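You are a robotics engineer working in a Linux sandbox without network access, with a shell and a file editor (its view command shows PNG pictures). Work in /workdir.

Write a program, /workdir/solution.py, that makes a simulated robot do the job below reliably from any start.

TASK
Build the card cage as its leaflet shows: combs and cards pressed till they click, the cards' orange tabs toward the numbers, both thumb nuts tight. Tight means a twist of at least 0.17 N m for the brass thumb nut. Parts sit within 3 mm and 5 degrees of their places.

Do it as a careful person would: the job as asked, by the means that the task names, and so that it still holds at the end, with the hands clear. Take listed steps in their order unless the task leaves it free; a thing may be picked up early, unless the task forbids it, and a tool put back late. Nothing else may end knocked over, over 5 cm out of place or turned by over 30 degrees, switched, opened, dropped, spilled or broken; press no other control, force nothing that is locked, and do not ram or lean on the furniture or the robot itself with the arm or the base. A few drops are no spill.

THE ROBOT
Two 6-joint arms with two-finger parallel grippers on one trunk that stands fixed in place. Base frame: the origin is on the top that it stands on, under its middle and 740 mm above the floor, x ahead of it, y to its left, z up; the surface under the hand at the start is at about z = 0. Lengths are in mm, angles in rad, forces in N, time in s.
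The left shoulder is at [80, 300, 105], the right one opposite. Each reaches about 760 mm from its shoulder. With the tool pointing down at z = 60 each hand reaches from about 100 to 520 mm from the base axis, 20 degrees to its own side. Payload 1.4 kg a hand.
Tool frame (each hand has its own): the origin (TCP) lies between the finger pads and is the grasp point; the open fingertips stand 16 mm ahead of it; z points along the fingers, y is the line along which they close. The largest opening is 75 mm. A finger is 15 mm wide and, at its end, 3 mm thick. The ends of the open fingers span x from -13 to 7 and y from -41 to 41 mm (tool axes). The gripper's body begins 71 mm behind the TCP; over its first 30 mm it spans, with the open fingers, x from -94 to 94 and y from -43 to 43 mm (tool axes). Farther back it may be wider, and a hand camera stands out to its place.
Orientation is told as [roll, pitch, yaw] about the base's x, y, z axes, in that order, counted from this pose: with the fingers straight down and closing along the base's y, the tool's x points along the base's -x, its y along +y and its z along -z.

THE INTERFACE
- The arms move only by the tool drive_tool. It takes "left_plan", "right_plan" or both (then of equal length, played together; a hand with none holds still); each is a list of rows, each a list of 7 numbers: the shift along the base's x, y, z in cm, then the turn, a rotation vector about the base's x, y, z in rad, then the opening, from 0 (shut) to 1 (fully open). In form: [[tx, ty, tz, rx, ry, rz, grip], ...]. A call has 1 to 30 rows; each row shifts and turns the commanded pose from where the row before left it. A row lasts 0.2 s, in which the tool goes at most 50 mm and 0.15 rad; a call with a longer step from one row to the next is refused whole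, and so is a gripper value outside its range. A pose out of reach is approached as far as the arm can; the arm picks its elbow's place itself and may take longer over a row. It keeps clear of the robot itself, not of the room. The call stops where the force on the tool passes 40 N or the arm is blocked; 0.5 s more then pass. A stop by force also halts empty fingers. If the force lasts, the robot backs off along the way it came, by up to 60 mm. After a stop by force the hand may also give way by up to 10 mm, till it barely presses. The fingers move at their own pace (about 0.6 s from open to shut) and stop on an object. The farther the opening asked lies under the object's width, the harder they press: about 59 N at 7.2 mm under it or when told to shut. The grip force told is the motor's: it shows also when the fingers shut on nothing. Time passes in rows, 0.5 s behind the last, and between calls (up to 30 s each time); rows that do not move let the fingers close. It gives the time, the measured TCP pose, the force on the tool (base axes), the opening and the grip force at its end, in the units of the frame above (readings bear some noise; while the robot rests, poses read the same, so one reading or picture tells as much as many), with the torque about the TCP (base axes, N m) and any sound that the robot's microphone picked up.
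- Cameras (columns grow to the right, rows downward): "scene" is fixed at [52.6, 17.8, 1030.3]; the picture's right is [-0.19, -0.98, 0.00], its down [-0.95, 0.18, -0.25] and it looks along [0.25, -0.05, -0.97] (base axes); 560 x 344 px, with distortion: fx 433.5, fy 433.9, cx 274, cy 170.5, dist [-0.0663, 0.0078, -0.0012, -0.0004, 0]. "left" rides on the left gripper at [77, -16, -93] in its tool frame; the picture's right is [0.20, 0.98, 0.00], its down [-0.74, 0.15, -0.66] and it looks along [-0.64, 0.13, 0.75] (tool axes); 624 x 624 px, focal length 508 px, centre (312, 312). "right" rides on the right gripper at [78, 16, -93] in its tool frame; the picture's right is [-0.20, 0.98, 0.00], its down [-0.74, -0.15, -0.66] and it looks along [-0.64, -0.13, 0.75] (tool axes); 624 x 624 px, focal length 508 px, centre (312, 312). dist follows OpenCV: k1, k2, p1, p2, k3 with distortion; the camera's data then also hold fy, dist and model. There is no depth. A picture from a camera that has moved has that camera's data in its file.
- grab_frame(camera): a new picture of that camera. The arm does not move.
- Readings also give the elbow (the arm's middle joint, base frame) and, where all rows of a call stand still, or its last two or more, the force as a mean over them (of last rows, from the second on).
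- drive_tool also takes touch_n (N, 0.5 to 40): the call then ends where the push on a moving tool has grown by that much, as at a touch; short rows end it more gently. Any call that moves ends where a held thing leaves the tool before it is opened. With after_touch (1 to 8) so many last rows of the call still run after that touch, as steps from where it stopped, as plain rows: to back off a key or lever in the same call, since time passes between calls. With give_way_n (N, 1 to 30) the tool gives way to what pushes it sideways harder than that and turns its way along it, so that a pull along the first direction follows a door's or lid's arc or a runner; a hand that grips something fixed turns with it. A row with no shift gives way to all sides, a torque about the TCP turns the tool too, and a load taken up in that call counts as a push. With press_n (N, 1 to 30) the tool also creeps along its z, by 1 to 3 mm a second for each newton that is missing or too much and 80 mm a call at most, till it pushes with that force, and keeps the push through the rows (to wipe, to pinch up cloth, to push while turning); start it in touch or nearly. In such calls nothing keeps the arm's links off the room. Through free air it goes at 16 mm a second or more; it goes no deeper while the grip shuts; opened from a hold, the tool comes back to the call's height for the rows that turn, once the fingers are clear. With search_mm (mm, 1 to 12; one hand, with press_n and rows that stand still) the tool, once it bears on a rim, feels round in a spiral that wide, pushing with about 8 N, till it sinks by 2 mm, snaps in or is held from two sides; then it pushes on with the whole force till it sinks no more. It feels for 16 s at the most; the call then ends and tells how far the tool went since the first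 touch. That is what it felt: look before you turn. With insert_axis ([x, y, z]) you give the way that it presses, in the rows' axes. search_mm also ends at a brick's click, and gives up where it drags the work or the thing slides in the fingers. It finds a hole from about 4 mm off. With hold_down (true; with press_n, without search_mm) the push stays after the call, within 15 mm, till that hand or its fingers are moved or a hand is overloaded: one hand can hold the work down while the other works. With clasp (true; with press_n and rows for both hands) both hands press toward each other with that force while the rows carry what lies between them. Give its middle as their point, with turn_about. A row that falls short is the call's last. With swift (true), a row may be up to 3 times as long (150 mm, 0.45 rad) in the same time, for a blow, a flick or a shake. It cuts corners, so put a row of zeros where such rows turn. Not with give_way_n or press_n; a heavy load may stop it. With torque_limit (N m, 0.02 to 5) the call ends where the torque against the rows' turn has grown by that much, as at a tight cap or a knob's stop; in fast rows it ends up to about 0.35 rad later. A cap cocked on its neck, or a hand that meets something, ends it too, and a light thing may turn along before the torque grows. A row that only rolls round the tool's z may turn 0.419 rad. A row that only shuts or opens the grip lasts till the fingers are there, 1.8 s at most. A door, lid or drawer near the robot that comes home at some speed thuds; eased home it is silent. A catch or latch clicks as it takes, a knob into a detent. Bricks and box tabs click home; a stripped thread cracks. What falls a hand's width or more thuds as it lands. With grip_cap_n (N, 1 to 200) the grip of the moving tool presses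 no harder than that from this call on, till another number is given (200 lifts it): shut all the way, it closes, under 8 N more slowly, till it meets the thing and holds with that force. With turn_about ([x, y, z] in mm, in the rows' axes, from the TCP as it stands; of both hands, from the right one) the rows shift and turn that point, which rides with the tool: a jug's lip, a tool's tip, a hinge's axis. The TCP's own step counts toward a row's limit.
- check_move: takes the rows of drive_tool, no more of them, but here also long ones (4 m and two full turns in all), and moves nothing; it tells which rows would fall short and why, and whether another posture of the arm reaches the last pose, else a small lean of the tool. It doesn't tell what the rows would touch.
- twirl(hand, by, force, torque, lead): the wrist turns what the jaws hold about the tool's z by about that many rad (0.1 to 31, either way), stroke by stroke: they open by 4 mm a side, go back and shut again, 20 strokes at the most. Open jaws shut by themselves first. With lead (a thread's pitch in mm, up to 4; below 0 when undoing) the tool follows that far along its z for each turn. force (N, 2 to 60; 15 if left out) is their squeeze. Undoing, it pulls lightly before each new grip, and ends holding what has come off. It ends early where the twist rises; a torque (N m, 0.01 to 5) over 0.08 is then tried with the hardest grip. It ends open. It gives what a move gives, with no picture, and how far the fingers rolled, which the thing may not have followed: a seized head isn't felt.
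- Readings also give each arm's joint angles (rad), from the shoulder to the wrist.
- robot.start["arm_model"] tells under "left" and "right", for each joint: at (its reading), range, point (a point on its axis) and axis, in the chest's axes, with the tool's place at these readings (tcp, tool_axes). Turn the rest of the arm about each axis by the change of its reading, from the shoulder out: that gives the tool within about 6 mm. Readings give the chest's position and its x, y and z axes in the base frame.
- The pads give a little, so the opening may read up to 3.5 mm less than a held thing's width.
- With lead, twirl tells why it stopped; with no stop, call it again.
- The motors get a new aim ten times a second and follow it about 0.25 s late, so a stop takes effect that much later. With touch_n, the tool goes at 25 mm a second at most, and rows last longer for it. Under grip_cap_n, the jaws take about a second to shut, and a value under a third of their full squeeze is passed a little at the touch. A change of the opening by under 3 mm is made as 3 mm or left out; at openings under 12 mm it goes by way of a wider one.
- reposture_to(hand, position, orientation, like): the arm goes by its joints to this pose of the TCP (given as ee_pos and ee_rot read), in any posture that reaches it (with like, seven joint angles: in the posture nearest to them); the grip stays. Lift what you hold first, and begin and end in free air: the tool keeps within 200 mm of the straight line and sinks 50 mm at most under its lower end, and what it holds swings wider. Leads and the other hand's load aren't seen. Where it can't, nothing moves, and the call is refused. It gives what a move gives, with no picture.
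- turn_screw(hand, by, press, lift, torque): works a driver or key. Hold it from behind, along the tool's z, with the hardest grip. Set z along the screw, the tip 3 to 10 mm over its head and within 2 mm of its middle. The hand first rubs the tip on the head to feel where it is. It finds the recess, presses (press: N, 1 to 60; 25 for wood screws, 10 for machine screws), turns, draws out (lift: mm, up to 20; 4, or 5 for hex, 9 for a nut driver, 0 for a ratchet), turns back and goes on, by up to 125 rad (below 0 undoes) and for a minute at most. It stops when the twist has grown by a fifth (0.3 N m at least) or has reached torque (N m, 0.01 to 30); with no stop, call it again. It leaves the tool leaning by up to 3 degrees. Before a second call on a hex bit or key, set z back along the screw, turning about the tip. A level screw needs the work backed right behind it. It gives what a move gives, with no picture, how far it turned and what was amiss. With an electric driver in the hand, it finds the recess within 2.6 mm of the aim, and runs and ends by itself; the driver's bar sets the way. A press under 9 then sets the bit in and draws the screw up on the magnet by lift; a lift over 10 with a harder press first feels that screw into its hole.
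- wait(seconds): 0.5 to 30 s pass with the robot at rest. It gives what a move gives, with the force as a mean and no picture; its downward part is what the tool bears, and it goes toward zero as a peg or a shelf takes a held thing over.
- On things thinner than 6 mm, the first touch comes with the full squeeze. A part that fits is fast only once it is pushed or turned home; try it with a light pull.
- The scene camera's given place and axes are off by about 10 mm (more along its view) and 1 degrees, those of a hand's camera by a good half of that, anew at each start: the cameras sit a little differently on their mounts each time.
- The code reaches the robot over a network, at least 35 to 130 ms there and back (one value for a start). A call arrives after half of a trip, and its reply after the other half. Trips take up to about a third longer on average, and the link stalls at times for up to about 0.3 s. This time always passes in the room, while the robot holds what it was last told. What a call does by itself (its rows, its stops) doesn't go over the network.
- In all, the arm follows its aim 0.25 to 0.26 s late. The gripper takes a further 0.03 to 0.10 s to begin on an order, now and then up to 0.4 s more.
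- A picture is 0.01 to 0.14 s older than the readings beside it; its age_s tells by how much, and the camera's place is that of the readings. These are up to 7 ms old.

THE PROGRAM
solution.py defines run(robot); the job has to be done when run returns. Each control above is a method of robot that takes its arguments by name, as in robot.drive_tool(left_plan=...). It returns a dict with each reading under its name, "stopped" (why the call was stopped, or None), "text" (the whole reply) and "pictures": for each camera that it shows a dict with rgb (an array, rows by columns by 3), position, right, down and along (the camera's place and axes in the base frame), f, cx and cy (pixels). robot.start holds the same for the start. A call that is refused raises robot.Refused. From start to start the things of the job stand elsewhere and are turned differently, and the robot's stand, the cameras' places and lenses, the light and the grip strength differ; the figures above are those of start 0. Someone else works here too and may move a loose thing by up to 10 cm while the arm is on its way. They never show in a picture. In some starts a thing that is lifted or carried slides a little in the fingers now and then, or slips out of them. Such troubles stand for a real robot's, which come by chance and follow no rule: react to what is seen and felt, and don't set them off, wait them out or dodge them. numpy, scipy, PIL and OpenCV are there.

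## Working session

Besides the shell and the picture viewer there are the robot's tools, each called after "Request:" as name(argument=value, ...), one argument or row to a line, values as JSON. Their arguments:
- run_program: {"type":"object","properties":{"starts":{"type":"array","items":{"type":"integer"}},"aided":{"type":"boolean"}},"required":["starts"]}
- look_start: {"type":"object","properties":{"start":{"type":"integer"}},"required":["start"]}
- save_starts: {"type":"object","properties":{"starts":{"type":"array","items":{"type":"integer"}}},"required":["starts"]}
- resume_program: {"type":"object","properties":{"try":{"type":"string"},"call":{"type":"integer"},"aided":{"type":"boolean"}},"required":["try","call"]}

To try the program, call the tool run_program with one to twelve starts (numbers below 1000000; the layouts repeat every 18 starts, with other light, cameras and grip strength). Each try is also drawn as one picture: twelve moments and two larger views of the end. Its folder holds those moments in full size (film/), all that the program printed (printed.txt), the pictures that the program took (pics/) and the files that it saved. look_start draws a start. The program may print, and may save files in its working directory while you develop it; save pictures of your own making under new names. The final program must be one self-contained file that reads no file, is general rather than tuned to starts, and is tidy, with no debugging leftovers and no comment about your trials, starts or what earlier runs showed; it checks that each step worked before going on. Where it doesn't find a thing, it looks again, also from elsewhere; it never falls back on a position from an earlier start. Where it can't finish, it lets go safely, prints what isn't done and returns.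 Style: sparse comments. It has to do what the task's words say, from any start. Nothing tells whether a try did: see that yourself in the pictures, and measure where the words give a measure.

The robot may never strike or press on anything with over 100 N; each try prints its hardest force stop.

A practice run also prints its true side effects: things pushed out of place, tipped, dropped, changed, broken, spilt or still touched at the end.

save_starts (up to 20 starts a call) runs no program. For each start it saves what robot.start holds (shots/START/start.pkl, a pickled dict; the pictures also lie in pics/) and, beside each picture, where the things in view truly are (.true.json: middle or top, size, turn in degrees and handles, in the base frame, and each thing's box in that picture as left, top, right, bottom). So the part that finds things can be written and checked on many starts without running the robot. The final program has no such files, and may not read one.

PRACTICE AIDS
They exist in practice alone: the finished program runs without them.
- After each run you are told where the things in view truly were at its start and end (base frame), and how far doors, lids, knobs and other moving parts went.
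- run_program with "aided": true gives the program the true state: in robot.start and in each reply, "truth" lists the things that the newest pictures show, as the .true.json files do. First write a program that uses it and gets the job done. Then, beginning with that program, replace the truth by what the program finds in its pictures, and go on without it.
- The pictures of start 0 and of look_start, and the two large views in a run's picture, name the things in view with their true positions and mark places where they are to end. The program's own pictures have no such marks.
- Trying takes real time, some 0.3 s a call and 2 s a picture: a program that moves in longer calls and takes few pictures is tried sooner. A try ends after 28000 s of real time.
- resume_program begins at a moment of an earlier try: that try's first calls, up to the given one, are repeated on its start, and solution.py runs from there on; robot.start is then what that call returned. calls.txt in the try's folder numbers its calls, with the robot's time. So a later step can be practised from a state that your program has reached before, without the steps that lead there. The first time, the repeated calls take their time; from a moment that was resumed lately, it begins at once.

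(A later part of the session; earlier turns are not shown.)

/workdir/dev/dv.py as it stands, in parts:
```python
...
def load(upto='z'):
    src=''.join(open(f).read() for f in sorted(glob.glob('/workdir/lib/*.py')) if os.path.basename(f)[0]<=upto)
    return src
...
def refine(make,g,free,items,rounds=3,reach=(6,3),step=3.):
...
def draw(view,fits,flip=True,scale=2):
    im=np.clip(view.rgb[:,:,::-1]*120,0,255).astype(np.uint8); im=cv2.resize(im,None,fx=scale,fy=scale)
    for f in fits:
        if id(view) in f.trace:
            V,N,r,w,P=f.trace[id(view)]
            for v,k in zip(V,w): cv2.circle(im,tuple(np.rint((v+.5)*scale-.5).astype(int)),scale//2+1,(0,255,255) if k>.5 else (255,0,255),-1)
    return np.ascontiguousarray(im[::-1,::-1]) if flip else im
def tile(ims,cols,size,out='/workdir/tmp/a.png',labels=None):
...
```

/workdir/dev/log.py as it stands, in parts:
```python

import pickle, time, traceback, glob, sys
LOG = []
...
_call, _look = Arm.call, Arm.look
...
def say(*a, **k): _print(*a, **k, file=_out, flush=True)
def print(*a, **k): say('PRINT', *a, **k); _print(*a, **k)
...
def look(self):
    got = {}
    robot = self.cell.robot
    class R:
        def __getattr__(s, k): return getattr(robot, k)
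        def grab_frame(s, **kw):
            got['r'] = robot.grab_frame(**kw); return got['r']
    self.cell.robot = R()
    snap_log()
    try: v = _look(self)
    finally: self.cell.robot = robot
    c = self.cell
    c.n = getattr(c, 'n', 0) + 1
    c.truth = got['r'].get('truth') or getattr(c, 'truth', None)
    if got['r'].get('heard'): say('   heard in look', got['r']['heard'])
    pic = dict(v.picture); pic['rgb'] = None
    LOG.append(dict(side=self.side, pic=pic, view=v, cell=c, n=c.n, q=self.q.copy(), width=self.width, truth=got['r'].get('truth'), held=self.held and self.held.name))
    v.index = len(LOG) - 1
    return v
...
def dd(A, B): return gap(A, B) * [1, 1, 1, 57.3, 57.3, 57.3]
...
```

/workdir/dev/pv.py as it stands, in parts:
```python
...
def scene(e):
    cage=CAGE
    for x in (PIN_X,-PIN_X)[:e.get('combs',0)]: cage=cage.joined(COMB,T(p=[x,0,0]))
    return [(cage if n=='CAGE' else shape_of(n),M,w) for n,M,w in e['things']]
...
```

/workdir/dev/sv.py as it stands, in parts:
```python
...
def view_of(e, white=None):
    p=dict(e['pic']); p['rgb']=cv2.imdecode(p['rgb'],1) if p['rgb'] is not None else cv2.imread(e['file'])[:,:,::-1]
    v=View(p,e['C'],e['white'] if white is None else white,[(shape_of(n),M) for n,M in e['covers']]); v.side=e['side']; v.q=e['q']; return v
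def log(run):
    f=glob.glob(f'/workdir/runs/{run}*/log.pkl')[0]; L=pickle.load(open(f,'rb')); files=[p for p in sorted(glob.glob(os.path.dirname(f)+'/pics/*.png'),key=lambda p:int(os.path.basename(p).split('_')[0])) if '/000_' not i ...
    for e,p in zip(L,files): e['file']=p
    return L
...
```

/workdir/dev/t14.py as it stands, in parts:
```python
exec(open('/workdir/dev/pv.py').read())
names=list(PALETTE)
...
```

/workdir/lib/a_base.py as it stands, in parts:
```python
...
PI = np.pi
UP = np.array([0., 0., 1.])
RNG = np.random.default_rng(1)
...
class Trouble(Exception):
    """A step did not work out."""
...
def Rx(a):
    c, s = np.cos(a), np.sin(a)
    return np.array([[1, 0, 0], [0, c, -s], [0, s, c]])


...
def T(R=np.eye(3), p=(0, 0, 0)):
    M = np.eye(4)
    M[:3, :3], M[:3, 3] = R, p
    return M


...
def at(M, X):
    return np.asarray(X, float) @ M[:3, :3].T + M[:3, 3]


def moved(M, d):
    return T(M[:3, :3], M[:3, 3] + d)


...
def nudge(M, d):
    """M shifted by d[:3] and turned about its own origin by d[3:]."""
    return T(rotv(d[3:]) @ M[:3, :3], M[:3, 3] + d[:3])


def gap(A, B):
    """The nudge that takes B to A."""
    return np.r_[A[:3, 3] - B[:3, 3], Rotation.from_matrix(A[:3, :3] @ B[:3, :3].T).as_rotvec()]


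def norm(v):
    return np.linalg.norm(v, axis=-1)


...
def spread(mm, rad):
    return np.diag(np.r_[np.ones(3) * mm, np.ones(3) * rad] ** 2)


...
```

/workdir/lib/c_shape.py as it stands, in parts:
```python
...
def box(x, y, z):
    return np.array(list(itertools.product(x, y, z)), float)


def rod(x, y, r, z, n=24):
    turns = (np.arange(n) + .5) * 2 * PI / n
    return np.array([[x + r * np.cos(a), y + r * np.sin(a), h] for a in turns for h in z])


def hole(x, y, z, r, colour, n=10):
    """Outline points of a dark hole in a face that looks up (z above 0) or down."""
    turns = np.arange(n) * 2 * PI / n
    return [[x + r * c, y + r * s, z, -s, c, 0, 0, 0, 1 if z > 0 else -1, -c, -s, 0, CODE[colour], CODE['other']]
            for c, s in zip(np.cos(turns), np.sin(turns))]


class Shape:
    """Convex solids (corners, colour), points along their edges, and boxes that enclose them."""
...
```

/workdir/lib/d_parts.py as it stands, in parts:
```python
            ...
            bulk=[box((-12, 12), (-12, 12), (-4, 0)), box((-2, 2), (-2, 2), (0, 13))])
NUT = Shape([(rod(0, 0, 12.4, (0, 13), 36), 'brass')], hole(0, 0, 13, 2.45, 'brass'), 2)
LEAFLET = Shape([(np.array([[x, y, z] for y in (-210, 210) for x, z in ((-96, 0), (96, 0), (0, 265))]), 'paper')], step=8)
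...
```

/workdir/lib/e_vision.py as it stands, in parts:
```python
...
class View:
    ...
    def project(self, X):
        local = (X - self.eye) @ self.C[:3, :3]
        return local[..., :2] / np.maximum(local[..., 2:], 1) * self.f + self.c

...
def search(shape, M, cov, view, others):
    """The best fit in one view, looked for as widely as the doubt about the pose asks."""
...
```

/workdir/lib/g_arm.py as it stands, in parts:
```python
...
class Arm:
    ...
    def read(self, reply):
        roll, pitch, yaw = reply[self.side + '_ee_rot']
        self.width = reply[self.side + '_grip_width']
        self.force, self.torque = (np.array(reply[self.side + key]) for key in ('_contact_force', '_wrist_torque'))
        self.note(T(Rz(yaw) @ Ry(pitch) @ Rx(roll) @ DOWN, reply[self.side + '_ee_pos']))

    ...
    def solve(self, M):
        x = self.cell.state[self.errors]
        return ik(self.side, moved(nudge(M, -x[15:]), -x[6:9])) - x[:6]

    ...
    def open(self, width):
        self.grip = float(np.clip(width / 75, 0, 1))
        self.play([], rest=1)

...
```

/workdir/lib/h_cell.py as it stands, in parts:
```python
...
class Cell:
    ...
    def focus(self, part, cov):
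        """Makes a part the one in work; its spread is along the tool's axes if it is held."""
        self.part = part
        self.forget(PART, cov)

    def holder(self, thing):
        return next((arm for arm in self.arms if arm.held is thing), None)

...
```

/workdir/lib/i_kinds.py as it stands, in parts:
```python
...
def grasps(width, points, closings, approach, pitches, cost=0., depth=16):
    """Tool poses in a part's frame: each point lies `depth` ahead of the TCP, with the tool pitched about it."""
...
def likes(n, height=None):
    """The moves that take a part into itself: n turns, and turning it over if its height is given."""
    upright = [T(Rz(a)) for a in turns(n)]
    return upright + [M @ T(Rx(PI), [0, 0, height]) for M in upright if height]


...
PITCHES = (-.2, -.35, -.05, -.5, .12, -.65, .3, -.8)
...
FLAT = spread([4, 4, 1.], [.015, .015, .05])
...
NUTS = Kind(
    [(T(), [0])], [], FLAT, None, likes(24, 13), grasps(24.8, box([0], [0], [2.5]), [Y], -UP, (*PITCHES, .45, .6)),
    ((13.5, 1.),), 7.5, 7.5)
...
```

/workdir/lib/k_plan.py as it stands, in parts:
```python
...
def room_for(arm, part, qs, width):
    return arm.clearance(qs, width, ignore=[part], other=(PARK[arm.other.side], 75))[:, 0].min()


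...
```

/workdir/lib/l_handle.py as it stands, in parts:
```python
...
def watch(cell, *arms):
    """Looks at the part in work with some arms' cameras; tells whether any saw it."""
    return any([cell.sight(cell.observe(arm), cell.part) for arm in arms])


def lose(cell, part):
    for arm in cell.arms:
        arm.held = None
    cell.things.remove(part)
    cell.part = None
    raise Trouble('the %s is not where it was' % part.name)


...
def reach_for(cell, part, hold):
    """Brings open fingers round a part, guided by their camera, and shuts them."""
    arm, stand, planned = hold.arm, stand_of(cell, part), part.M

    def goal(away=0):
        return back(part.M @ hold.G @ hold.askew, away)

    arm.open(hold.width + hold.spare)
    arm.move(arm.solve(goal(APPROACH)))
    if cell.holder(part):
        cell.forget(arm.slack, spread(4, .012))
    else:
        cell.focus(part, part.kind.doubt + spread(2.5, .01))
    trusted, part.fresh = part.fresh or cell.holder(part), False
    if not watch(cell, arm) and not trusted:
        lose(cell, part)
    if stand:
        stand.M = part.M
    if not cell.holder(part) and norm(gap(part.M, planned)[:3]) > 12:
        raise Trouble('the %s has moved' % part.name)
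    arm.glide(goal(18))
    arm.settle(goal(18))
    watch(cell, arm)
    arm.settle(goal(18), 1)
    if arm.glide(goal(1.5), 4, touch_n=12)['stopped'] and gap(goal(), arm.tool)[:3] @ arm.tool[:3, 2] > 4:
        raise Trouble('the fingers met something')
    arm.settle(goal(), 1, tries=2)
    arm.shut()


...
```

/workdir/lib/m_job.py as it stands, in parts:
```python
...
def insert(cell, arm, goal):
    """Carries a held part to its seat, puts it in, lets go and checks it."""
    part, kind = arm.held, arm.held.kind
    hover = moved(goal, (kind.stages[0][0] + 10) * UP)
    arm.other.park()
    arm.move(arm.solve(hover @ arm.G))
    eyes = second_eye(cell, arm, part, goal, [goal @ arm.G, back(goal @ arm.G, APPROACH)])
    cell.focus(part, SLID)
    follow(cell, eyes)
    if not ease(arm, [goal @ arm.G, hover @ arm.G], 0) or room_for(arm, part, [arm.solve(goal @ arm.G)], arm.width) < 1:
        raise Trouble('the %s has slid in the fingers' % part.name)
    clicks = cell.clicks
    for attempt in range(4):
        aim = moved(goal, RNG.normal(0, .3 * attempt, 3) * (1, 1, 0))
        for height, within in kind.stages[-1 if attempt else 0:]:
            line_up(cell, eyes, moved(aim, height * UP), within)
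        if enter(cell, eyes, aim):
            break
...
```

View /workdir/tmp/a.png

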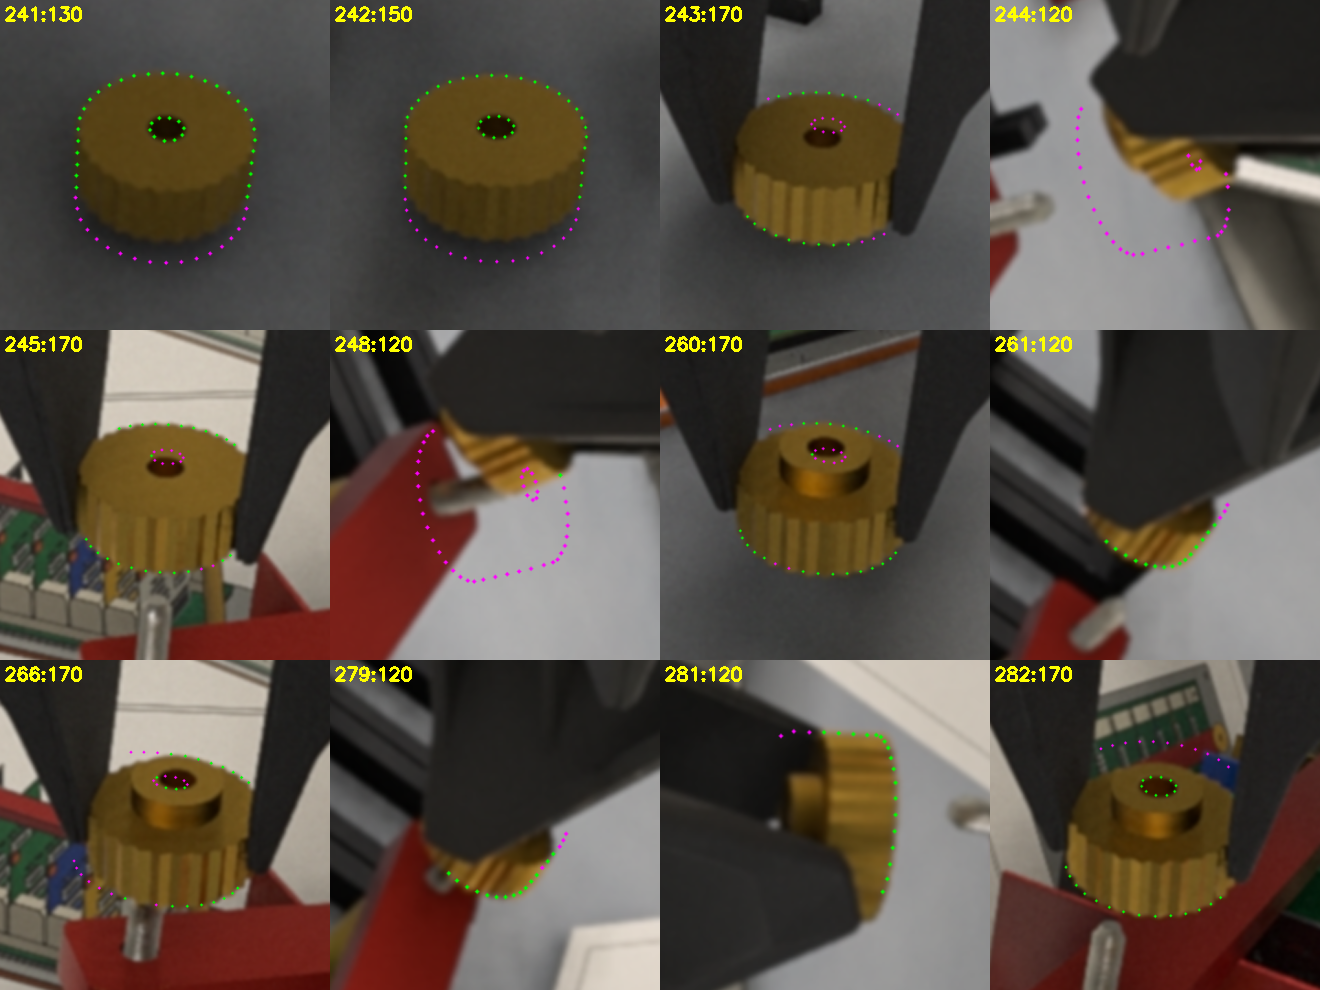

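```bash
cd /workdir; sed -n 30,80p dev/dv.py; cat dev/sv.py | head -30; sed -n '/CHECKPOINT 8 /,$p' runs/029_start1/dev.txt | sed 's/stopped in row \([0-9]*\).*asked;[^]]*\]/touch \1/' | grep -v "^> reach_for\|^< reach_for\|^> fit\|^< fit\|^> recover" | cut -c1-150 | head -150
```

```text
                G=np.stack([((view.project(X+.1*e)-view.project(X))*N).sum(1)*10 for e in np.eye(3)],1)
                J=np.hstack([G,np.cross(X-M[:3,3],G),np.stack([(d[idx]@M[:3,:3].T*G).sum(1) for d in dP],1)])
                Js.append(J*np.sqrt(w)[:,None]); rs.append(r*np.sqrt(w)); allr+=list(r[w>.5])
            if not Js: continue
            J=np.vstack(Js); r=np.concatenate(rs); A=J.T@J; c=J.T@r
            W=np.linalg.inv(item[2])*2.4; K=np.linalg.inv(A[:6,:6]+W); c[:6]-=W@gap(M,item[1])
            H+=A[6:,6:]-A[6:,:6]@K@A[:6,6:]; b+=c[6:]-A[6:,:6]@K@c[:6]
        g[free]+=np.linalg.solve(H,b); print(it,g,len(allr),np.std(allr).round(3),np.mean(sh_).round(2))
    print('sd',np.sqrt(np.diag(np.linalg.inv(H)))*.5)
    return g
def draw(view,fits,flip=True,scale=2):
    im=np.clip(view.rgb[:,:,::-1]*120,0,255).astype(np.uint8); im=cv2.resize(im,None,fx=scale,fy=scale)
    for f in fits:
        if id(view) in f.trace:
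            V,N,r,w,P=f.trace[id(view)]
            for v,k in zip(V,w): cv2.circle(im,tuple(np.rint((v+.5)*scale-.5).astype(int)),scale//2+1,(0,255,255) if k>.5 else (255,0,255),-1)
    return np.ascontiguousarray(im[::-1,::-1]) if flip else im
def tile(ims,cols,size,out='/workdir/tmp/a.png',labels=None):
    R=[]
    for k,im in enumerate(ims):
        h,w=im.shape[:2]; f=size/max(h,w)
        im=cv2.resize(im,(round(w*f),round(h*f)),interpolation=cv2.INTER_AREA if f<1 else cv2.INTER_CUBIC)
        im=cv2.copyMakeBorder(im,0,size-im.shape[0],0,size-im.shape[1],0)
        if labels is not None: cv2.putText(im,str(labels[k]),(4,20),0,0.6,(0,255,255),2)
        R.append(im)
    while len(R)%cols: R.append(np.zeros_like(R[0]))
    cv2.imwrite(out,np.vstack([np.hstack(R[k:k+cols]) for k in range(0,len(R),cols)]))
exec(load(os.environ.get('UPTO','z')))
np.set_printoptions(precision=2,suppress=True,linewidth=200)
"survey data loader"
exec(open('/workdir/dev/dv.py').read())
import json
COL = {'power': 'red', 'processor': 'black', 'memory': 'green', 'video': 'blue', 'sound': 'yellow', 'port': 'white'}
def shape_of(name): return CARD.get(name) or globals().get(name)
def view_of(e, white=None):
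    p=dict(e['pic']); p['rgb']=cv2.imdecode(p['rgb'],1) if p['rgb'] is not None else cv2.imread(e['file'])[:,:,::-1]
    v=View(p,e['C'],e['white'] if white is None else white,[(shape_of(n),M) for n,M in e['covers']]); v.side=e['side']; v.q=e['q']; return v
def log(run):
    f=glob.glob(f'/workdir/runs/{run}*/log.pkl')[0]; L=pickle.load(open(f,'rb')); files=[p for p in sorted(glob.glob(os.path.dirname(f)+'/pics/*.png'),key=lambda p:int(os.path.basename(p).split('_')[0])) if '/000_' not in p]
    for e,p in zip(L,files): e['file']=p
    return L
SURVEYS=[os.path.basename(os.path.dirname(f)) for f in sorted(glob.glob('/workdir/runs/02[34]*/cal.pkl'))]
def true_things(L):
    d={}
    for e in L:
        for t in e['truth'] or []: d[(t['name'],*np.round(np.array(t['centre'])/4))]=t
    cage=[M for n,M,_ in L[-1]['things'] if n=='CAGE'][0]; out=[Thing('cage',CAGE,cage),Thing('trunk',TRUNK,T())]
    for t in d.values():
        pass
    REL = {'processor card': (0, 189), 'sound card': (0, 234), 'video card': (-130, 199), 'port card': (0, -236), 'power card': (0, -281)}
    K=[np.array(t['centre'][:2])-REL[t['name']] for t in d.values() if t['name'] in REL][0]; D=cage@inv(T(p=[*K,BOARD]))
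    for t in d.values():
        w=t['name'].split(); R=Rz(np.radians(t['yaw']+90)); M=T(R,[*t['centre'][:2],t['foot_top_z'][0]])
        if w[-1]=='card': out+=[Thing(COL[w[0]],CARD[COL[w[0]]],M,'card'),Thing('holder',HOLDER,M)]
        if w[-1]=='pillar': out+=[Thing('pillar',PILLAR,M,'pillar'),Thing('peg',PEG,M)]
        if w[-1]=='comb':
            if t['tilt']>45: R=R@Ry(PI/2); M=T(R,t['centre']-R@COMB.middle)
            out.append(Thing('comb',COMB,M,'comb'))
        if w[-1]=='bar': out.append(Thing('bar',BAR,T(R,t['centre']-R@BAR.middle),'bar'))
CHECKPOINT 8 call 487 time 687.7
real time 685 cpu 88
> take [487] t=688 real=688 pillar [ 307. -220.   37.] l 0.3 G[-3  4 48] z[ 0.3 -0.6 -0.8] sp24
  pic 166 [491] left pillar 67/67 [ 1.3 -3.3  3.1 -0.4  0.3 -0.2]  
  pic 167 [495] left pillar 61/61 [ 0.2  0.7  0.4 -0.1 -0.  -0.1]  
      truth spacer pillar [303.0, -220.0, 38.0] -87.0 0
      truth spacer pillar [303.0, -275.0, 38.0] -90.0 0
  pic 168 [503] left pillar 40/42 [-1.6  2.  -0.9  0.4  0.5 -0.1]  
< take widths [13.4, 13.7] [ 308.9 -222.8   75.4]
      truth spacer pillar [303.0, -221.0, 73.0] -87.0 0
      truth spacer pillar [303.0, -275.0, 38.0] -90.0 0
> insert [503] t=710 real=704 left 
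  pic 169 [506] right pillar 25/25 [-1.1  0.7  1.8 -0.2 -0.4  0. ] cage err [ -4.1   2.3 102.2   0.1  -0.1  -0.2]
  pic 170 [507] left pillar 47/51 [ 0.  -0.2 -1.   0.4  0.2 -0.1]  err [ -3.    1.9 102.2   0.4   0.1  -0.3]
  pic 171 [512] right pillar 34/34 [-0.1  0.3  0.5 -0.2 -0.4  0. ] cage err [ 1.3 -0.5 91.1 -0.4 -0.6  0.1]
  pic 172 [513] left pillar 49/51 [-0.1 -0.  -0.   0.1 -0.  -0. ]  err [ 2.4 -0.8 91.3 -0.3 -0.6  0.1]
  pic 173 [515] right pillar 33/33 [ 0.1  0.2  0.6 -0.  -0.1 -0. ] cage err [-0.  -0.2 90.2 -0.1 -0.1 -0.1]
  pic 174 [516] left pillar 47/49 [-0.1  0.  -0.1  0.  -0.  -0. ]  err [ 1.  -0.4 90.6  0.  -0.1 -0. ]
> enter [516] t=724 real=722  
  pic 175 [518] right pillar 41/41 [ 0.4  0.4  1.2  0.  -0.   0. ] cage err [-0.1  0.2 59.1  0.1 -0.2  0.1]
  pic 176 [519] left pillar 32/49 [-0.1  0.  -0.2  0.   0.  -0. ] cage err [ 0.4 -0.2 59.4  0.2 -0.1 -0. ]
   [520] left drive_tool ['stopped in row 4 (left hand): the held thing left the tool; the commanded pose is now the measured one'] [0.3 0.2 1.9]
> lose [520] t=729 real=729 pillar [424.  62.  97.]
< lose TROUBLE the pillar is not where it was
< enter TROUBLE the pillar is not where it was
< insert TROUBLE the pillar is not where it was
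PRINT trying again: the pillar is not where it was
> seek [523] t=733 real=731 pillar [424.  62.  97.]
  pic 177 [526] right cage 91/134 [ 0.2  1.   1.   0.1 -0.   0.1]  
  pic 178 [528] right cage 205/244 [-0.9  1.1  0.8 -0.   0.   0.2]  
  pic 179 [530] right cage None  
  pic 180 [532] right cage 87/141 [ 0.7  0.1 -0.5  0.  -0.  -0.1]  
  pic 181 [535] left cage None  
  pic 182 [537] left cage None  
  pic 183 [539] left cage 260/291 [-2.7  0.7 -1.9  0.2  0.2 -0.2]  
    refine PILLAR [423.  65.  40.] tilt 0 share 0.88
> take [539] t=760 real=751 pillar [423.  65.  40.] l 0.3 G[-4  4 48] z[ 0.5 -0.5 -0.8] sp24
  pic 184 [542] left pillar 63/82 [ 3.3 -3.   4.1  0.1  0.2  0.3] cage err [ 3.7 -2.4 -1.3  0.3  0.5  1.2]
  pic 185 [547] left pillar 46/82 [-0.1  0.2  0.6  0.  -0.1  0. ] cage err [ 3.6 -2.2 -0.9  0.2  0.4  1.2]
      truth spacer pillar [418.0, 64.0, 46.0] 3.0 0
  pic 186 [556] left pillar 48/59 [-4.8  4.3 -8.7  2.   1.8 -0.2]  err [ 0.  -0.1 85.6  2.1  1.9  0.7]
< take widths [14.1, 13.7] [423.6  62.7 131.2]
      truth spacer pillar [418.0, 64.0, 132.0] 6.0 1
> insert [556] t=781 real=766 left 
  pic 187 [559] right pillar 36/37 [ 0.6  0.   0.1 -1.2 -2.4 -0. ]  err [-1.7  1.4 99.9 -0.7 -2.2 -0.1]
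  pic 188 [560] left pillar 60/61 [-0.  -0.2 -0.4  0.1  0.  -0. ]  err [ -1.    1.  100.   -0.6  -2.1  -0.2]
  pic 189 [564] right pillar 39/40 [ 0.5  0.2  0.4 -0.1 -0.3 -0. ]  err [ 0.1  0.4 90.  -0.   0.   0.1]
  pic 190 [565] left pillar 56/59 [-0.  -0.  -0.1 -0.   0.  -0. ]  err [ 1.1 -0.  90.1 -0.  -0.   0.1]
> enter [565] t=790 real=777  
  pic 191 [567] right pillar 49/50 [ 0.8  0.5  1.1  0.1 -0.  -0. ]  err [-0.6 -0.2 60.6  0.1  0.   0.2]
  pic 192 [568] left pillar 42/59 [-0.2  0.   0.1 -0.   0.   0. ]  err [ 0.5 -0.2 60.7  0.  -0.   0.1]
  pic 193 [570] right pillar 30/30 [ 0.1 -0.3  0.  -0.  -0.   0.1]  err [-0.   0.3 28.1 -0.2 -0.2  0.2]
  pic 194 [571] left pillar 35/59 [ 0.1 -0.1 -0.3 -0.  -0.  -0. ]  err [ 0.9  0.  28.  -0.2 -0.2  0.1]
  pic 195 [573] right pillar None  err [-0.1 -0.4 -1.7 -0.5 -0.4  0.1]
  pic 196 [574] left pillar 31/52 [-0.1  0.   0.1 -0.   0.  -0. ] cage err [ 0.4 -0.3 -0.2 -0.5 -0.4 -0. ]
< enter widths [14.1, 13.7] [422.6  64.1  45.5]
      truth spacer pillar [418.0, 64.0, 46.0] 20.0 1
    push 7 F [-2.2  1.2  7.1] T [0.09 0.08 0.01] [-0.6  0.6 -1.8 -0.3 -0.5  0. ]
    push 3 F [-1.4  1.4  4.4] T [0.01 0.02 0.  ] [-0.6  0.1 -1.6 -0.2 -0.4 -0.1]
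  pic 197 [580] right pillar 43/44 [ 1.5 -0.4  1.1  0.1  0.3 -0. ]  err [ 0.5 -0.2 -0.7 -0.1 -0.1 -0.1]
  pic 198 [581] left pillar 52/83 [-0.1 -0.   0.6  0.1  0.  -0. ] cage err [ 0.4 -0.3 -0.1 -0.  -0.1 -0.1]
< insert widths [27.2, 13.7] [422.8  63.8  45.6]
      truth spacer pillar [418.0, 64.0, 46.0] 20.0 0
CHECKPOINT 9 call 581 time 808.4
real time 801 cpu 99
> take [581] t=808 real=801 pillar [ 307. -274.   37.] r 0.3 G[-4  1 49] z[ 0.5 -0.1 -0.9] sp24
  pic 199 [585] right pillar 101/102 [-0.1 -0.2  1.1 -0.1 -0.1 -0.1] cage 
  pic 200 [587] right pillar 89/90 [-0.3 -0.4 -0.6 -0.1  0.  -0. ]  
      truth spacer pillar [303.0, -275.0, 38.0] -89.0 0
  pic 201 [592] right pillar 45/45 [ 0.6 -0.4 -0.2 -0.5 -0.2  0. ]  
< take widths [27.2, 13.7] [ 306.2 -276.2   76.5]
      truth spacer pillar [303.0, -276.0, 77.0] -89.0 0
> insert [592] t=825 real=813 right 
   [593] right drive_tool ['stopped in row 4 (right hand): the held thing left the tool; the commanded pose is now the measured one'] [-1.2 -0.1 -1.2]
< insert TROUBLE stopped on the way: stopped in row 4 (right hand): the held thing left the tool; the commanded pose is now the measured one
< insert widths [27.2, 0.0] [ 367.4 -240.8  154.6]
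      truth spacer pillar [401.0, -213.0, 12.0] -74.0 84
> lose [593] t=826 real=815 pillar [ 367. -241.  155.]
< lose TROUBLE the pillar is not where it was
PRINT trying again: stopped on the way: stopped in row 4 (right hand): the held thing left the tool; the commanded pose is now the measured one
> seek [593] t=826 real=815 pillar [ 367. -241.  155.]
  pic 202 [595] right cage 180/187 [-1.8 -0.5 -2.3 -0.3  0.1  0.2]  
  pic 203 [597] right cage 105/136 [-1.3  0.  -1.3 -0.   0.2  0. ]  
  pic 204 [599] right cage 155/163 [-1.1  1.  -0.3 -0.1  0.   0.2]  
  pic 205 [601] right cage 40/52 [-1.5 -1.9 -2.  -0.2  0.1  0. ]  
  pic 206 [603] right cage 50/55 [-2.5 -0.2 -2.8 -0.1  0.2  0.1]  
  pic 207 [605] right cage 111/130 [-0.4 -0.4 -0.6 -0.   0.1 -0.1]  
  pic 208 [607] right cage None  
  pic 209 [609] right cage None  
    refine PILLAR [ 408. -220.    7.] tilt 90 share 0.92
> set_down [609] t=854 real=842 pillar [ 408. -220.    7.] 
> take [609] t=854 real=844 pillar [ 408. -220.    7.] r 3.8 G[-11   3  27] z[ 0.8 -0.2  0.5] sp14 skew 0.00 4
  pic 210 [612] right pillar 85/92 [-0.1 -0.2 -0.4  0.1 -0.1  0.1] cage 
  pic 211 [618] right pillar 90/92 [-0.8 -0.2  0.6 -0.   0.2 -0.1] cage 
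      truth spacer pillar [404.0, -219.0, 7.0] -73.0 90
  pic 212 [625] right pillar 47/49 [ 2.5  0.2 -2.8  0.1  0.1 -0. ] cage 
< take widths [27.2, 13.9] [ 406.2 -218.8   43.7]
      truth spacer pillar [404.0, -219.0, 43.0] -73.0 90
  pic 213 [627] right pillar 48/49 [ 0.2  0.4 -0.3  0.1 -0.   0.1] cage 
    push 3 F [-0.1 -0.1  3.8] T [0.02 0.03 0.02] [-142.    91.9   -4.8  -69.    68.3   69.3]
< set_down widths [27.2, 28.7] [280.  -57.9   7.5]
      truth spacer pillar [276.0, -58.0, 7.0] 0.0 90
> take [636] t=898 real=875 pillar [280. -58.   7.] l 1.0 G[-11   0  21] z[ 1.  -0.  -0.2] sp24
  pic 214 [640] left pillar 102/102 [ 0.3 -0.5 -0.1 -0.2 -0.   0.1] cage 
  pic 215 [646] left pillar 101/102 [-0.5  0.4  0.4  0.   0.  -0. ] cage 
      truth spacer pillar [277.0, -58.0, 7.0] 0.0 90
  pic 216 [654] left pillar 67/69 [-0.7  1.7  0.8 -0.3  0.3 -0.1] cage 
< take widths [13.3, 28.7] [281.4 -57.8  42.6]
      truth spacer pillar [277.0, -58.0, 43.0] 0.0 90
> hand_over [654] t=923 real=892 pillar [281. -58.  43.]  r 0.4 G[ 0  4 49] z[ 0.  -0.5 -0.9] sp20
  pic 217 [656] left pillar 57/69 [-0.2  0.2  0.3 -0.1  0.3 -0.2] cage 
  pic 218 [659] right pillar 78/81 [ 0.1 -1.5 -0.7  0.4  0.   0.1] cage 
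  pic 219 [664] right pillar 82/82 [-0.6 -1.4  1.1  0.1 -0.1  0. ] cage 
      truth spacer pillar [310.0, 30.0, 192.0] 98.0 72
  pic 220 [676] right pillar 51/51 [ 1.8 -1.7  1.2 -0.1 -0.3 -0.2] cage 
< hand_over widths [35.3, 13.4] [315.6  29.  192.3]
      truth spacer pillar [310.0, 30.0, 192.0] 98.0 72
> insert [676] t=951 real=923 right 
  pic 221 [679] left pillar 40/40 [ 0.6  0.7  2.8  0.3 -0.2  0. ]  err [  0.5  -1.2 103.8   0.4  -0.2   0.2]
  pic 222 [680] right pillar 51/51 [-0.6 -0.6 -2.7 -0.3 -0.1 -0. ]  err [ -0.5  -2.  101.7   0.   -0.4   0.2]
  pic 223 [685] left pillar 39/39 [ 0.3  0.2  0.7 -0.   0.   0.1]  err [ 1.6  0.5 90.6  0.2 -0.1  0.1]
  pic 224 [686] right pillar 49/49 [-0.1 -0.  -0.1  0.  -0.  -0. ]  err [ 0.9  0.3 90.6  0.1 -0.1  0.1]
> enter [686] t=966 real=942  
  pic 225 [688] left pillar 37/37 [ 0.6 -0.6  1.1 -0.1 -0.1  0.1]  err [ 0.8 -0.1 59.5 -0.  -0.3  0.1]
  pic 226 [689] right pillar 49/49 [-0.1 -0.  -0.1  0.  -0.  -0. ] cage err [ 0.1  0.2 59.7 -0.1 -0.3  0.1]
  pic 227 [691] left pillar 33/33 [-0.1 -0.7  0.7 -0.  -0.   0. ] cage err [ 0.  -0.4 29.6 -0.2 -0.2  0. ]
  pic 228 [692] right pillar 49/49 [ 0.   0.  -0.1  0.  -0.  -0. ] cage err [-0.5 -0.1 29.6 -0.1 -0.3  0.1]
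   [693] right drive_tool ["touch 13 [-0.1  0.3  1.9]
  pic 229 [694] left pillar None cage err [ 1.1 -0.6 -0.4  0.   0.1 -0.1]
  pic 230 [695] right pillar 26/43 [-0.1 -0.  -0.  -0.   0.   0. ] cage err [0.1 0.1 0.  0.  0.1 0.1]
< enter widths [35.3, 13.4] [ 422.2 -183.9   45.8]
      truth spacer pillar [418.0, -184.0, 46.0] -8.0 0
    push 7 F [-0.5 -0.7  8.3] T [-0.08  0.11 -0.01] [ 0.3  0.3 -0.9  0.2  0.   0.1]
    push 3 F [-1.2  0.2  3.2] T [0.01 0.   0.01] [ 0.7 -0.2 -0.6  0.   0.1 -0.1]
  pic 231 [701] left pillar 60/62 [ 0.1 -0.   0.8 -0.   0.   0. ] cage err [ 0.8 -0.2  0.1 -0.   0.2 -0.1]
  pic 232 [702] right pillar 65/88 [-0.3  0.4 -0.1 -0.1  0.   0. ] cage err [ 0.6  0.1  0.  -0.1  0.2 -0.1]
< insert widths [35.3, 27.4] [ 422.8 -183.8   45.8]
      truth spacer pillar [418.0, -184.0, 46.0] -8.0 0
CHECKPOINT 10 call 702 time 984.9
real time 966 cpu 119
> take [702] t=985 real=966 bar [190. -47.   6.] l 1.8 G[ 0 22 19] z[ 0.  -0.5 -0.9] sp8 skew 0.24 0
  pic 233 [706] left bar 157/160 [ 0.4 -3.   4.4 -0.3 -3.3 -0.2]  
  pic 234 [712] left bar 145/152 [ 1.7 -3.5 -2.3 -0.4  3.2  0.1]  
      truth locking bar [187.0, -50.0, 9.0] -92.0 22
  pic 235 [721] left bar 81/93 [-0.2  0.3 -0.1  0.4  0.2  0.5]  
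< take widths [19.0, 27.4] [190.5 -53.4  44.9]
      truth locking bar [186.0, -47.0, 43.0] -95.0 16
> insert [721] t=1004 real=980 left 
  pic 236 [724] right bar 147/156 [ 0.4  2.9  1.1  0.2 -0.9 -0.2] cage err [ 0.1  4.8 35.6  0.1 -1.3 -0.1]
  pic 237 [725] left bar 89/89 [-0.4  0.  -0.8  0.  -0.1  0.2]  err [ 1.2  3.  35.1  0.2 -1.5  0. ]
```

```bash
cd /workdir; sed -n '/pic 237 /,$p' runs/029_start1/dev.txt | sed 's/stopped in row \([0-9]*\).*asked;[^]]*\]/touch \1/' | grep -v "^> reach_for\|^< reach_for\|^> fit\|^< fit\|^> recover" | cut -c1-150 | head -70; grep -n "^51[89]\|^52[0-3]\|^59[23]" runs/029_start1/calls.txt | cut -c1-250; cat > dev/t21.py <<'E'
exec(open('/workdir/dev/pv.py').read())
import importlib
src=open('/workdir/dev/dv.py').read(); ns={}; exec(src[:src.index('exec(load')],globals())
L=log('029_start0')
def make(g): return [(rod(0,0,g[0],(g[1],g[2]),36),'brass'),(rod(0,0,g[3],(0,g[1]),18),'brass')], hole(0,0,g[2],g[4],'brass')+hole(0,0,0,g[4],'brass')
g=np.array([12.4,4,13,6.5,2.45]); items=[]; sh=Shape(*make(g),step=2)
for i in (241,242,243,245,257,258,260,262,264,266,281,282,284):
    e=L[i]; v=view_of(e); S=scene(e); M=[M for s,M,w in S if w][0]; others=[(s,M) for s,M,w in S if not w]
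    if i>250: M=M@T(Rx(PI),[0,0,13])
    cov=spread(5,.01 if i in (241,242,257,258) else .15)
    f=max((search(sh,nudge(M,RNG.normal(0,[2,2,2,0,0,0])),cov,v,others) for _ in range(6)),key=lambda f:f.found); items.append([f.M,M,cov,[v],others]); print(i,f.found,f.count,gap(f.M,M))
g=refine(make,g,[0,1,3,4],items,4,step=2)
ims=[]
for it in items:
    v=it[3][0]; c=v.project(at(it[0],[0,0,7])); im=draw(v,it[5:],False,3); ims.append(np.ascontiguousarray(cv2.getRectSubPix(im,(480,480),tuple(c*3))[::-1,::-1]))
tile(ims[:12],4,320)
E
python3 dev/t21.py
```

```text
  pic 237 [725] left bar 89/89 [-0.4  0.  -0.8  0.  -0.1  0.2]  err [ 1.2  3.  35.1  0.2 -1.5  0. ]
  pic 238 [730] right bar 152/160 [ 0.8  0.2  0.1  0.1 -0.3 -0.2] cage err [ 0.6  0.1 22.3  0.1 -0.3 -0.1]
  pic 239 [731] left bar 65/65 [-0.1  0.   0.1 -0.1  0.1  0. ]  err [ 1.2 -1.5 21.7  0.2 -0.1 -0.2]
  pic 240 [736] right bar 156/162 [ 0.5 -0.2  0.3 -0.  -0.2 -0.1] cage err [ 0.1  0.7 22.2  0.1 -0.2  0. ]
  pic 241 [737] left bar 56/56 [-0.   0.  -0.1 -0.1  0.   0. ]  err [ 1.1 -1.3 22.2  0.1 -0.2 -0. ]
  pic 242 [742] right bar 152/161 [ 0.4 -0.1  0.1 -0.  -0.2 -0.1] cage err [ 1.  -0.3 24.3 -0.2 -0.4 -0.1]
  pic 243 [743] left bar 87/87 [ 0.  -0.  -0.1 -0.   0.  -0. ]  err [ 1.9 -2.3 24.3 -0.2 -0.5 -0.2]
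  pic 244 [748] right bar 157/160 [ 0.6  0.3 -0.3  0.1 -0.  -0.1] cage err [ 0.3  0.3 19.6  0.2  0.   0. ]
  pic 245 [749] left bar 82/82 [-0.  -0.   0.1 -0.1  0.  -0. ]  err [ 1.1 -1.6 19.7  0.2  0.   0. ]
  pic 246 [754] right bar 157/160 [ 1.1  1.   0.6  0.  -0.1 -0. ] cage err [ 1.3  0.2 23.  -0.2 -0.  -0.1]
  pic 247 [755] left bar 88/88 [-0.  -0.  -0.1 -0.   0.  -0. ]  err [ 2.  -1.7 22.5 -0.1 -0.1 -0.2]
  pic 248 [759] right bar 153/159 [ 1.2  0.5  0.5 -0.1 -0.   0. ] cage err [ 0.9  0.6 23.3 -0.  -0.3 -0.1]
  pic 249 [760] left bar 84/84 [-0.1  0.  -0.1 -0.   0.  -0. ]  err [ 1.7 -1.6 23.3  0.1 -0.3 -0.1]
  pic 250 [765] right bar 157/160 [ 0.7  0.4 -0.3 -0.1  0.  -0. ] cage err [-0.2  0.9 20.2  0.2  0.1  0.2]
  pic 251 [766] left bar 62/62 [-0.  -0.  -0.  -0.1  0.  -0. ]  err [ 1.2 -1.4 21.2  0.1 -0.1  0.1]
< insert TROUBLE the bar does not line up
< insert widths [19.0, 27.4] [423.5 -61.4 105.2]
      truth locking bar [418.0, -60.0, 106.0] -90.0 1
PRINT trying again: the bar does not line up
> insert [767] t=1038 real=1023 left 
  pic 252 [771] right bar 154/163 [ 1.1 -0.4 -1.   0.2  0.   0.1] cage err [ 0.1  1.1 30.5  0.5  0.4  0.3]
  pic 253 [772] left bar 58/59 [-0.5 -0.   0.6 -0.1  0.5 -0.1]  err [ 0.6 -1.1 30.8  0.5  0.8  0.2]
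  pic 254 [777] right bar 132/158 [ 1.1  0.9  1.4 -0.4 -0.5 -0.2] cage err [ 1.4 -0.2 24.2 -0.4 -0.6 -0.2]
  pic 255 [778] left bar 59/59 [-0.1 -0.  -0.   0.   0.  -0. ]  err [ 2.2 -2.2 24.1 -0.3 -0.7 -0.2]
  pic 256 [783] right bar 155/160 [ 0.7 -0.1 -0.4  0.1  0.1 -0.1] cage err [ 0.1  0.1 20.9  0.1  0.2  0.2]
  pic 257 [784] left bar 65/65 [-0.1  0.   0.  -0.   0.   0. ]  err [ 0.9 -1.8 20.6  0.1  0.1  0.2]
  pic 258 [789] right bar 156/160 [ 0.8  0.2  0.5  0.1 -0.1  0. ] cage err [ 1.  -0.  23.6  0.1 -0.2  0. ]
  pic 259 [790] left bar 54/54 [-0.1  0.  -0.1 -0.   0.  -0. ]  err [ 1.4 -2.  23.5  0.2 -0.2 -0.1]
  pic 260 [795] right bar 149/160 [ 0.7 -0.5 -0.6 -0.2  0.1 -0. ] cage err [-1.2  0.9 20.6  0.1  0.4 -0.1]
  pic 261 [796] left bar 55/55 [-0.  -0.  -0.  -0.  -0.   0.1]  err [-0.4 -0.7 20.3  0.2  0.4 -0.1]
> enter [796] t=1058 real=1049  
  pic 262 [798] right bar 128/141 [-0.3 -0.8 -0.1  0.7  0.  -0.3] cage err [-0.2  0.5 -0.5  0.1 -0.3  0.1]
  pic 263 [799] left bar 61/61 [ 0.  -0.   0.2 -0.   0.  -0. ]  err [ 0.4 -1.6 -0.5  0.1 -0.3 -0. ]
< enter widths [19.0, 27.4] [422.7 -61.5  83.5]
      truth locking bar [417.0, -60.0, 85.0] -90.0 1
    push 7 F [1.  0.3 5.5] T [-0.02  0.06 -0.03] [ 0.8 -0.1 -1.3  0.  -0.4  0.2]
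    push 3 F [-4.1  2.  -0.4] T [-0.08  0.01 -0.03] [ 1.5  0.4 -0.9  0.2 -0.2  0.3]
    push 3 F [-2.5  0.6  3.9] T [-0.09  0.01 -0.05] [-0.6 -0.3 -2.1  0.1 -0.1  0.1]
  pic 264 [806] right bar 146/161 [ 1.3  0.2  1.5  0.1 -0.1 -0.2] cage err [ 0.6 -0.1 -0.6  0.2 -0.2 -0. ]
  pic 265 [807] left bar 133/137 [ 0.9 -0.1  0.8 -0.2  0.1 -0. ]  err [ 0.5 -0.1 -0.4  0.1 -0.1 -0.1]
< insert widths [32.1, 27.4] [422.8 -60.1  83.6]
      truth locking bar [418.0, -60.0, 85.0] -90.0 0
CHECKPOINT 11 call 807 time 1071.0
real time 1066 cpu 124
> take [807] t=1071 real=1068 nut [ 296. -334.    5.] r 0.5 G[-5  5 20] z[ 0.3 -0.3 -0.9] sp24
  pic 266 [811] right nut 31/58 [  8.4 -12.1  -6.6   1.3   1.    0.1]  
      truth brass thumb nut [294.0, -333.0, 7.0] 126.0 0
      truth brass thumb nut [204.0, -340.0, 7.0] 138.0 0
< take TROUBLE the nut has moved
< take widths [32.1, 48.4] [ 304.3 -345.3   -1.1]
      truth brass thumb nut [294.0, -333.0, 7.0] 126.0 0
      truth brass thumb nut [204.0, -340.0, 7.0] 138.0 0
PRINT trying again: the nut has moved
> set_down [811] t=1081 real=1075 nut [ 304. -345.   -1.] 
< set_down TROUBLE no place for the nut
< set_down widths [32.1, 48.4] [ 304.3 -345.3   -1.1]
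      truth brass thumb nut [294.0, -333.0, 7.0] 126.0 0
      truth brass thumb nut [204.0, -340.0, 7.0] 138.0 0
PRINT trying again: no place for the nut
> set_down [811] t=1081 real=1076 nut [ 304. -345.   -1.] 
< set_down TROUBLE no place for the nut
< set_down widths [32.1, 48.4] [ 304.3 -345.3   -1.1]
      truth brass thumb nut [294.0, -333.0, 7.0] 126.0 0
      truth brass thumb nut [204.0, -340.0, 7.0] 138.0 0
PRINT trying again: no place for the nut
> set_down [811] t=1081 real=1078 nut [ 304. -345.   -1.] 
< set_down TROUBLE no place for the nut
< set_down widths [32.1, 48.4] [ 304.3 -345.3   -1.1]
      truth brass thumb nut [294.0, -333.0, 7.0] 126.0 0
      truth brass thumb nut [204.0, -340.0, 7.0] 138.0 0
518:518 727.5 s grab_frame
519:519 727.6 s grab_frame
520:520 728.9 s drive_tool
521:521 729.9 s drive_tool
522:522 731.2 s drive_tool
523:523 732.8 s drive_tool
592:592 824.9 s grab_frame
593:593 826.4 s drive_tool
241 54 54 [ 0.16 -0.38 -0.29  0.   -0.    0.  ]
242 54 54 [-0.1   0.13  0.13 -0.   -0.    0.  ]
243 32 33 [-1.58  3.95  1.47 -0.14 -0.03  0.  ]
245 33 33 [-6.66  2.3   2.39 -0.07 -0.12  0.  ]
257 53 54 [ 0.19 -0.15 -0.28  0.    0.    0.  ]
258 57 57 [-0.21  0.13  0.19  0.    0.   -0.  ]
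260 38 38 [-4.61  4.09  5.41 -0.13 -0.1   0.  ]
262 35 37 [-0.61 -1.09  0.55 -0.12 -0.14 -0.  ]
264 33 36 [-1.03 -0.72  0.99 -0.14 -0.15 -0.01]
266 33 35 [-0.83 -0.63  0.91 -0.14 -0.16  0.  ]
281 21 23 [ 0.42  0.45 -1.08 -0.06  0.03 -0.02]
282 36 36 [ 0.31 -0.56 -0.38 -0.03  0.03 -0.01]
284 35 36 [-1.41  4.46  3.75 -0.19 -0.    0.01]
0 [12.53  3.97 13.    6.85  2.6 ] 510 0.364 0.97
1 [12.54  3.94 13.    6.98  2.61] 506 0.323 0.95
2 [12.55  3.92 13.    7.05  2.61] 507 0.348 0.96
3 [12.55  3.91 13.    7.09  2.61] 505 0.346 0.95
sd [0.04 0.05 0.07 0.02]
```

View /workdir/tmp/a.png

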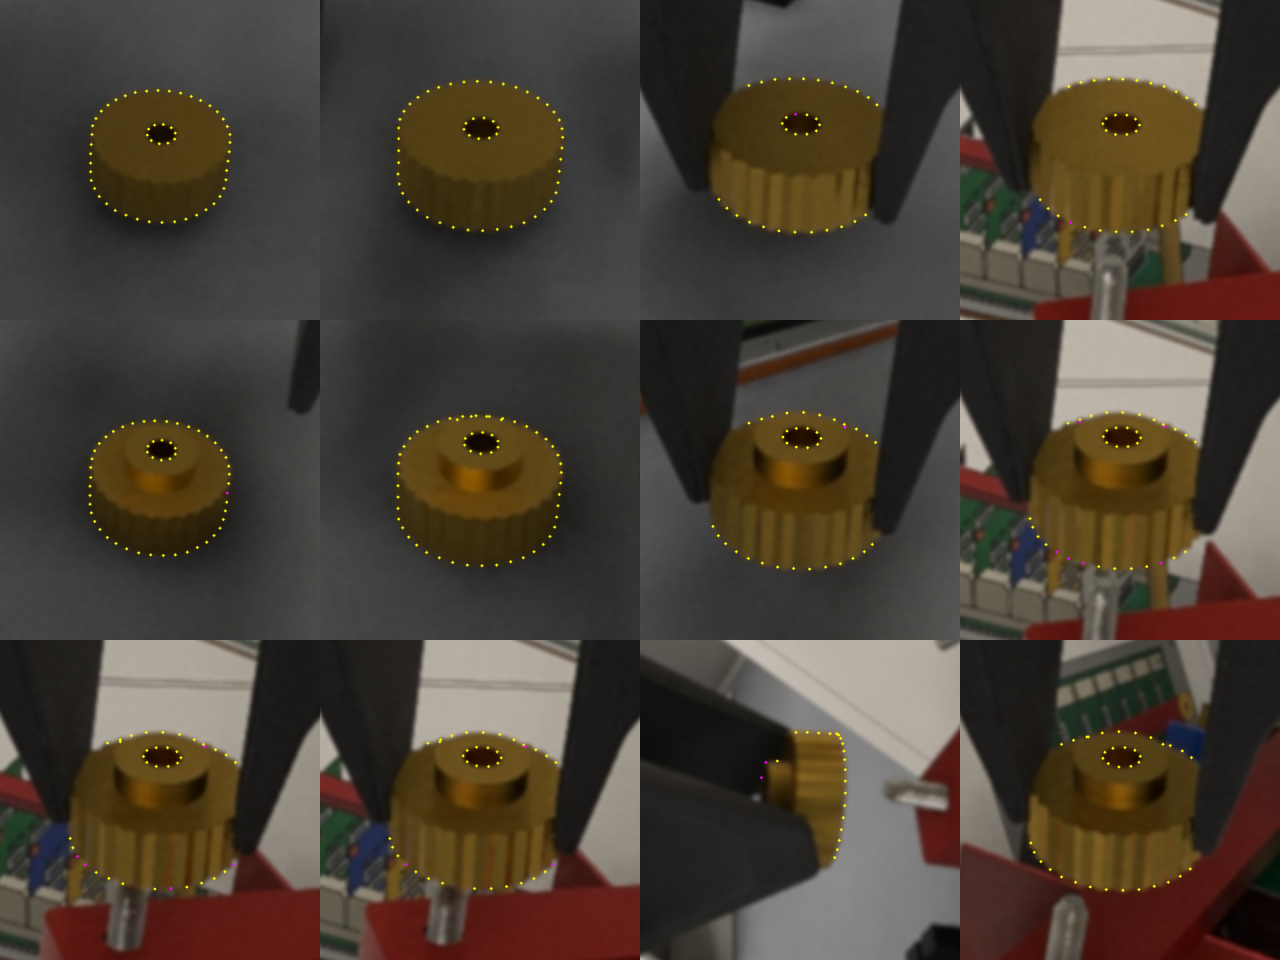

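```bash
cd /workdir; cat > dev/ed.py <<'E'
def sub(p,a,b):
    p='/workdir/lib/'+p+'.py' if '/' not in p else p
    s=open(p).read(); assert s.count(a)==1,(p,a,s.count(a)); open(p,'w').write(s.replace(a,b))
def swap(p,name,new):
    "replace a top-level function, or a method given as Class.name"
    import re
    p='/workdir/lib/'+p+'.py'; s=open(p).read(); ind='    ' if '.' in name else ''; start=s.index('class '+name.split('.')[0]) if ind else 0
    m=re.compile(r'^'+ind+r'def '+name.split('.')[-1]+r'\(.*?(?=\n+(?:'+ind+r'\S|\S)|\n*\Z)',re.S|re.M).search(s,start); assert m,name
    open(p,'w').write(s[:m.start()]+new.strip('\n')+s[m.end():])
E
python3 - <<'E'
exec(open('/workdir/dev/ed.py').read())
sub('d_parts',"NUT = Shape([(rod(0, 0, 12.4, (0, 13), 36), 'brass')], hole(0, 0, 13, 2.45, 'brass'), 2)",
"""NUT = Shape([(rod(0, 0, 12.55, (3.9, 13), 36), 'brass'), (rod(0, 0, 7.05, (0, 3.9), 18), 'brass')],
            hole(0, 0, 13, 2.6, 'brass') + hole(0, 0, 0, 2.6, 'brass'), 2)""")
sub('i_kinds',"""    [(T(), [0])], [], FLAT, None, likes(24, 13), grasps(24.8, box([0], [0], [2.5]), [Y], -UP, (*PITCHES, .45, .6)),""",
"""    [(T(), [0])], [(T(Rx(PI), [0, 0, 13]), [0])], FLAT, None, likes(24),
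    grasps(24.8, box([0], [0], [3]), [Y], -UP, (*PITCHES, .45, .6)),""")
sub('l_handle',"cell.focus(part, part.kind.doubt + spread(2.5, .01))","cell.focus(part, AT_REST)")
sub('l_handle',"CREEP =","AT_REST = spread([3, 3, 1.5], [.02, .02, .03])\nCREEP =")
sub('l_handle',"""    if not watch(cell, arm) and not trusted:
        lose(cell, part)
    if stand:
        stand.M = part.M
    if not cell.holder(part) and norm(gap(part.M, planned)[:3]) > 12:
        raise Trouble('the %s has moved' % part.name)
""","""    if not (watch(cell, arm) or trusted) or not cell.holder(part) and norm(gap(part.M, planned)[:3]) > 12:
        lose(cell, part)
    if stand:
        stand.M = part.M
""")
sub('m_job',"room_for(arm, part, [arm.solve(goal @ arm.G)], arm.width) < 1","room_for(arm, part, [arm.solve(moved(goal, 2 * UP) @ arm.G)], arm.width) < .5")
sub('/workdir/dev/log.py',"""    try: v = _look(self)
    finally: self.cell.robot = robot
""","""    before = self.reading
    try: v = _look(self)
    finally: self.cell.robot = robot
    if os.environ.get('X') or DEBUG: say('    look gap', self.side, dd(self.reading, before), [k for k in got['r'] if k not in ('pictures', 'truth')][:30] if len(LOG) < 1 else '')
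""")
sub('/workdir/dev/log.py',"import pickle, time,","DEBUG = False\nimport os, pickle, time,")
E
cat > dev/r.py <<'E'
RESUME='029_start0/11'; DEBUG=True
E
./mk dev/log.py dev/r.py
```

```text
(no output)
```

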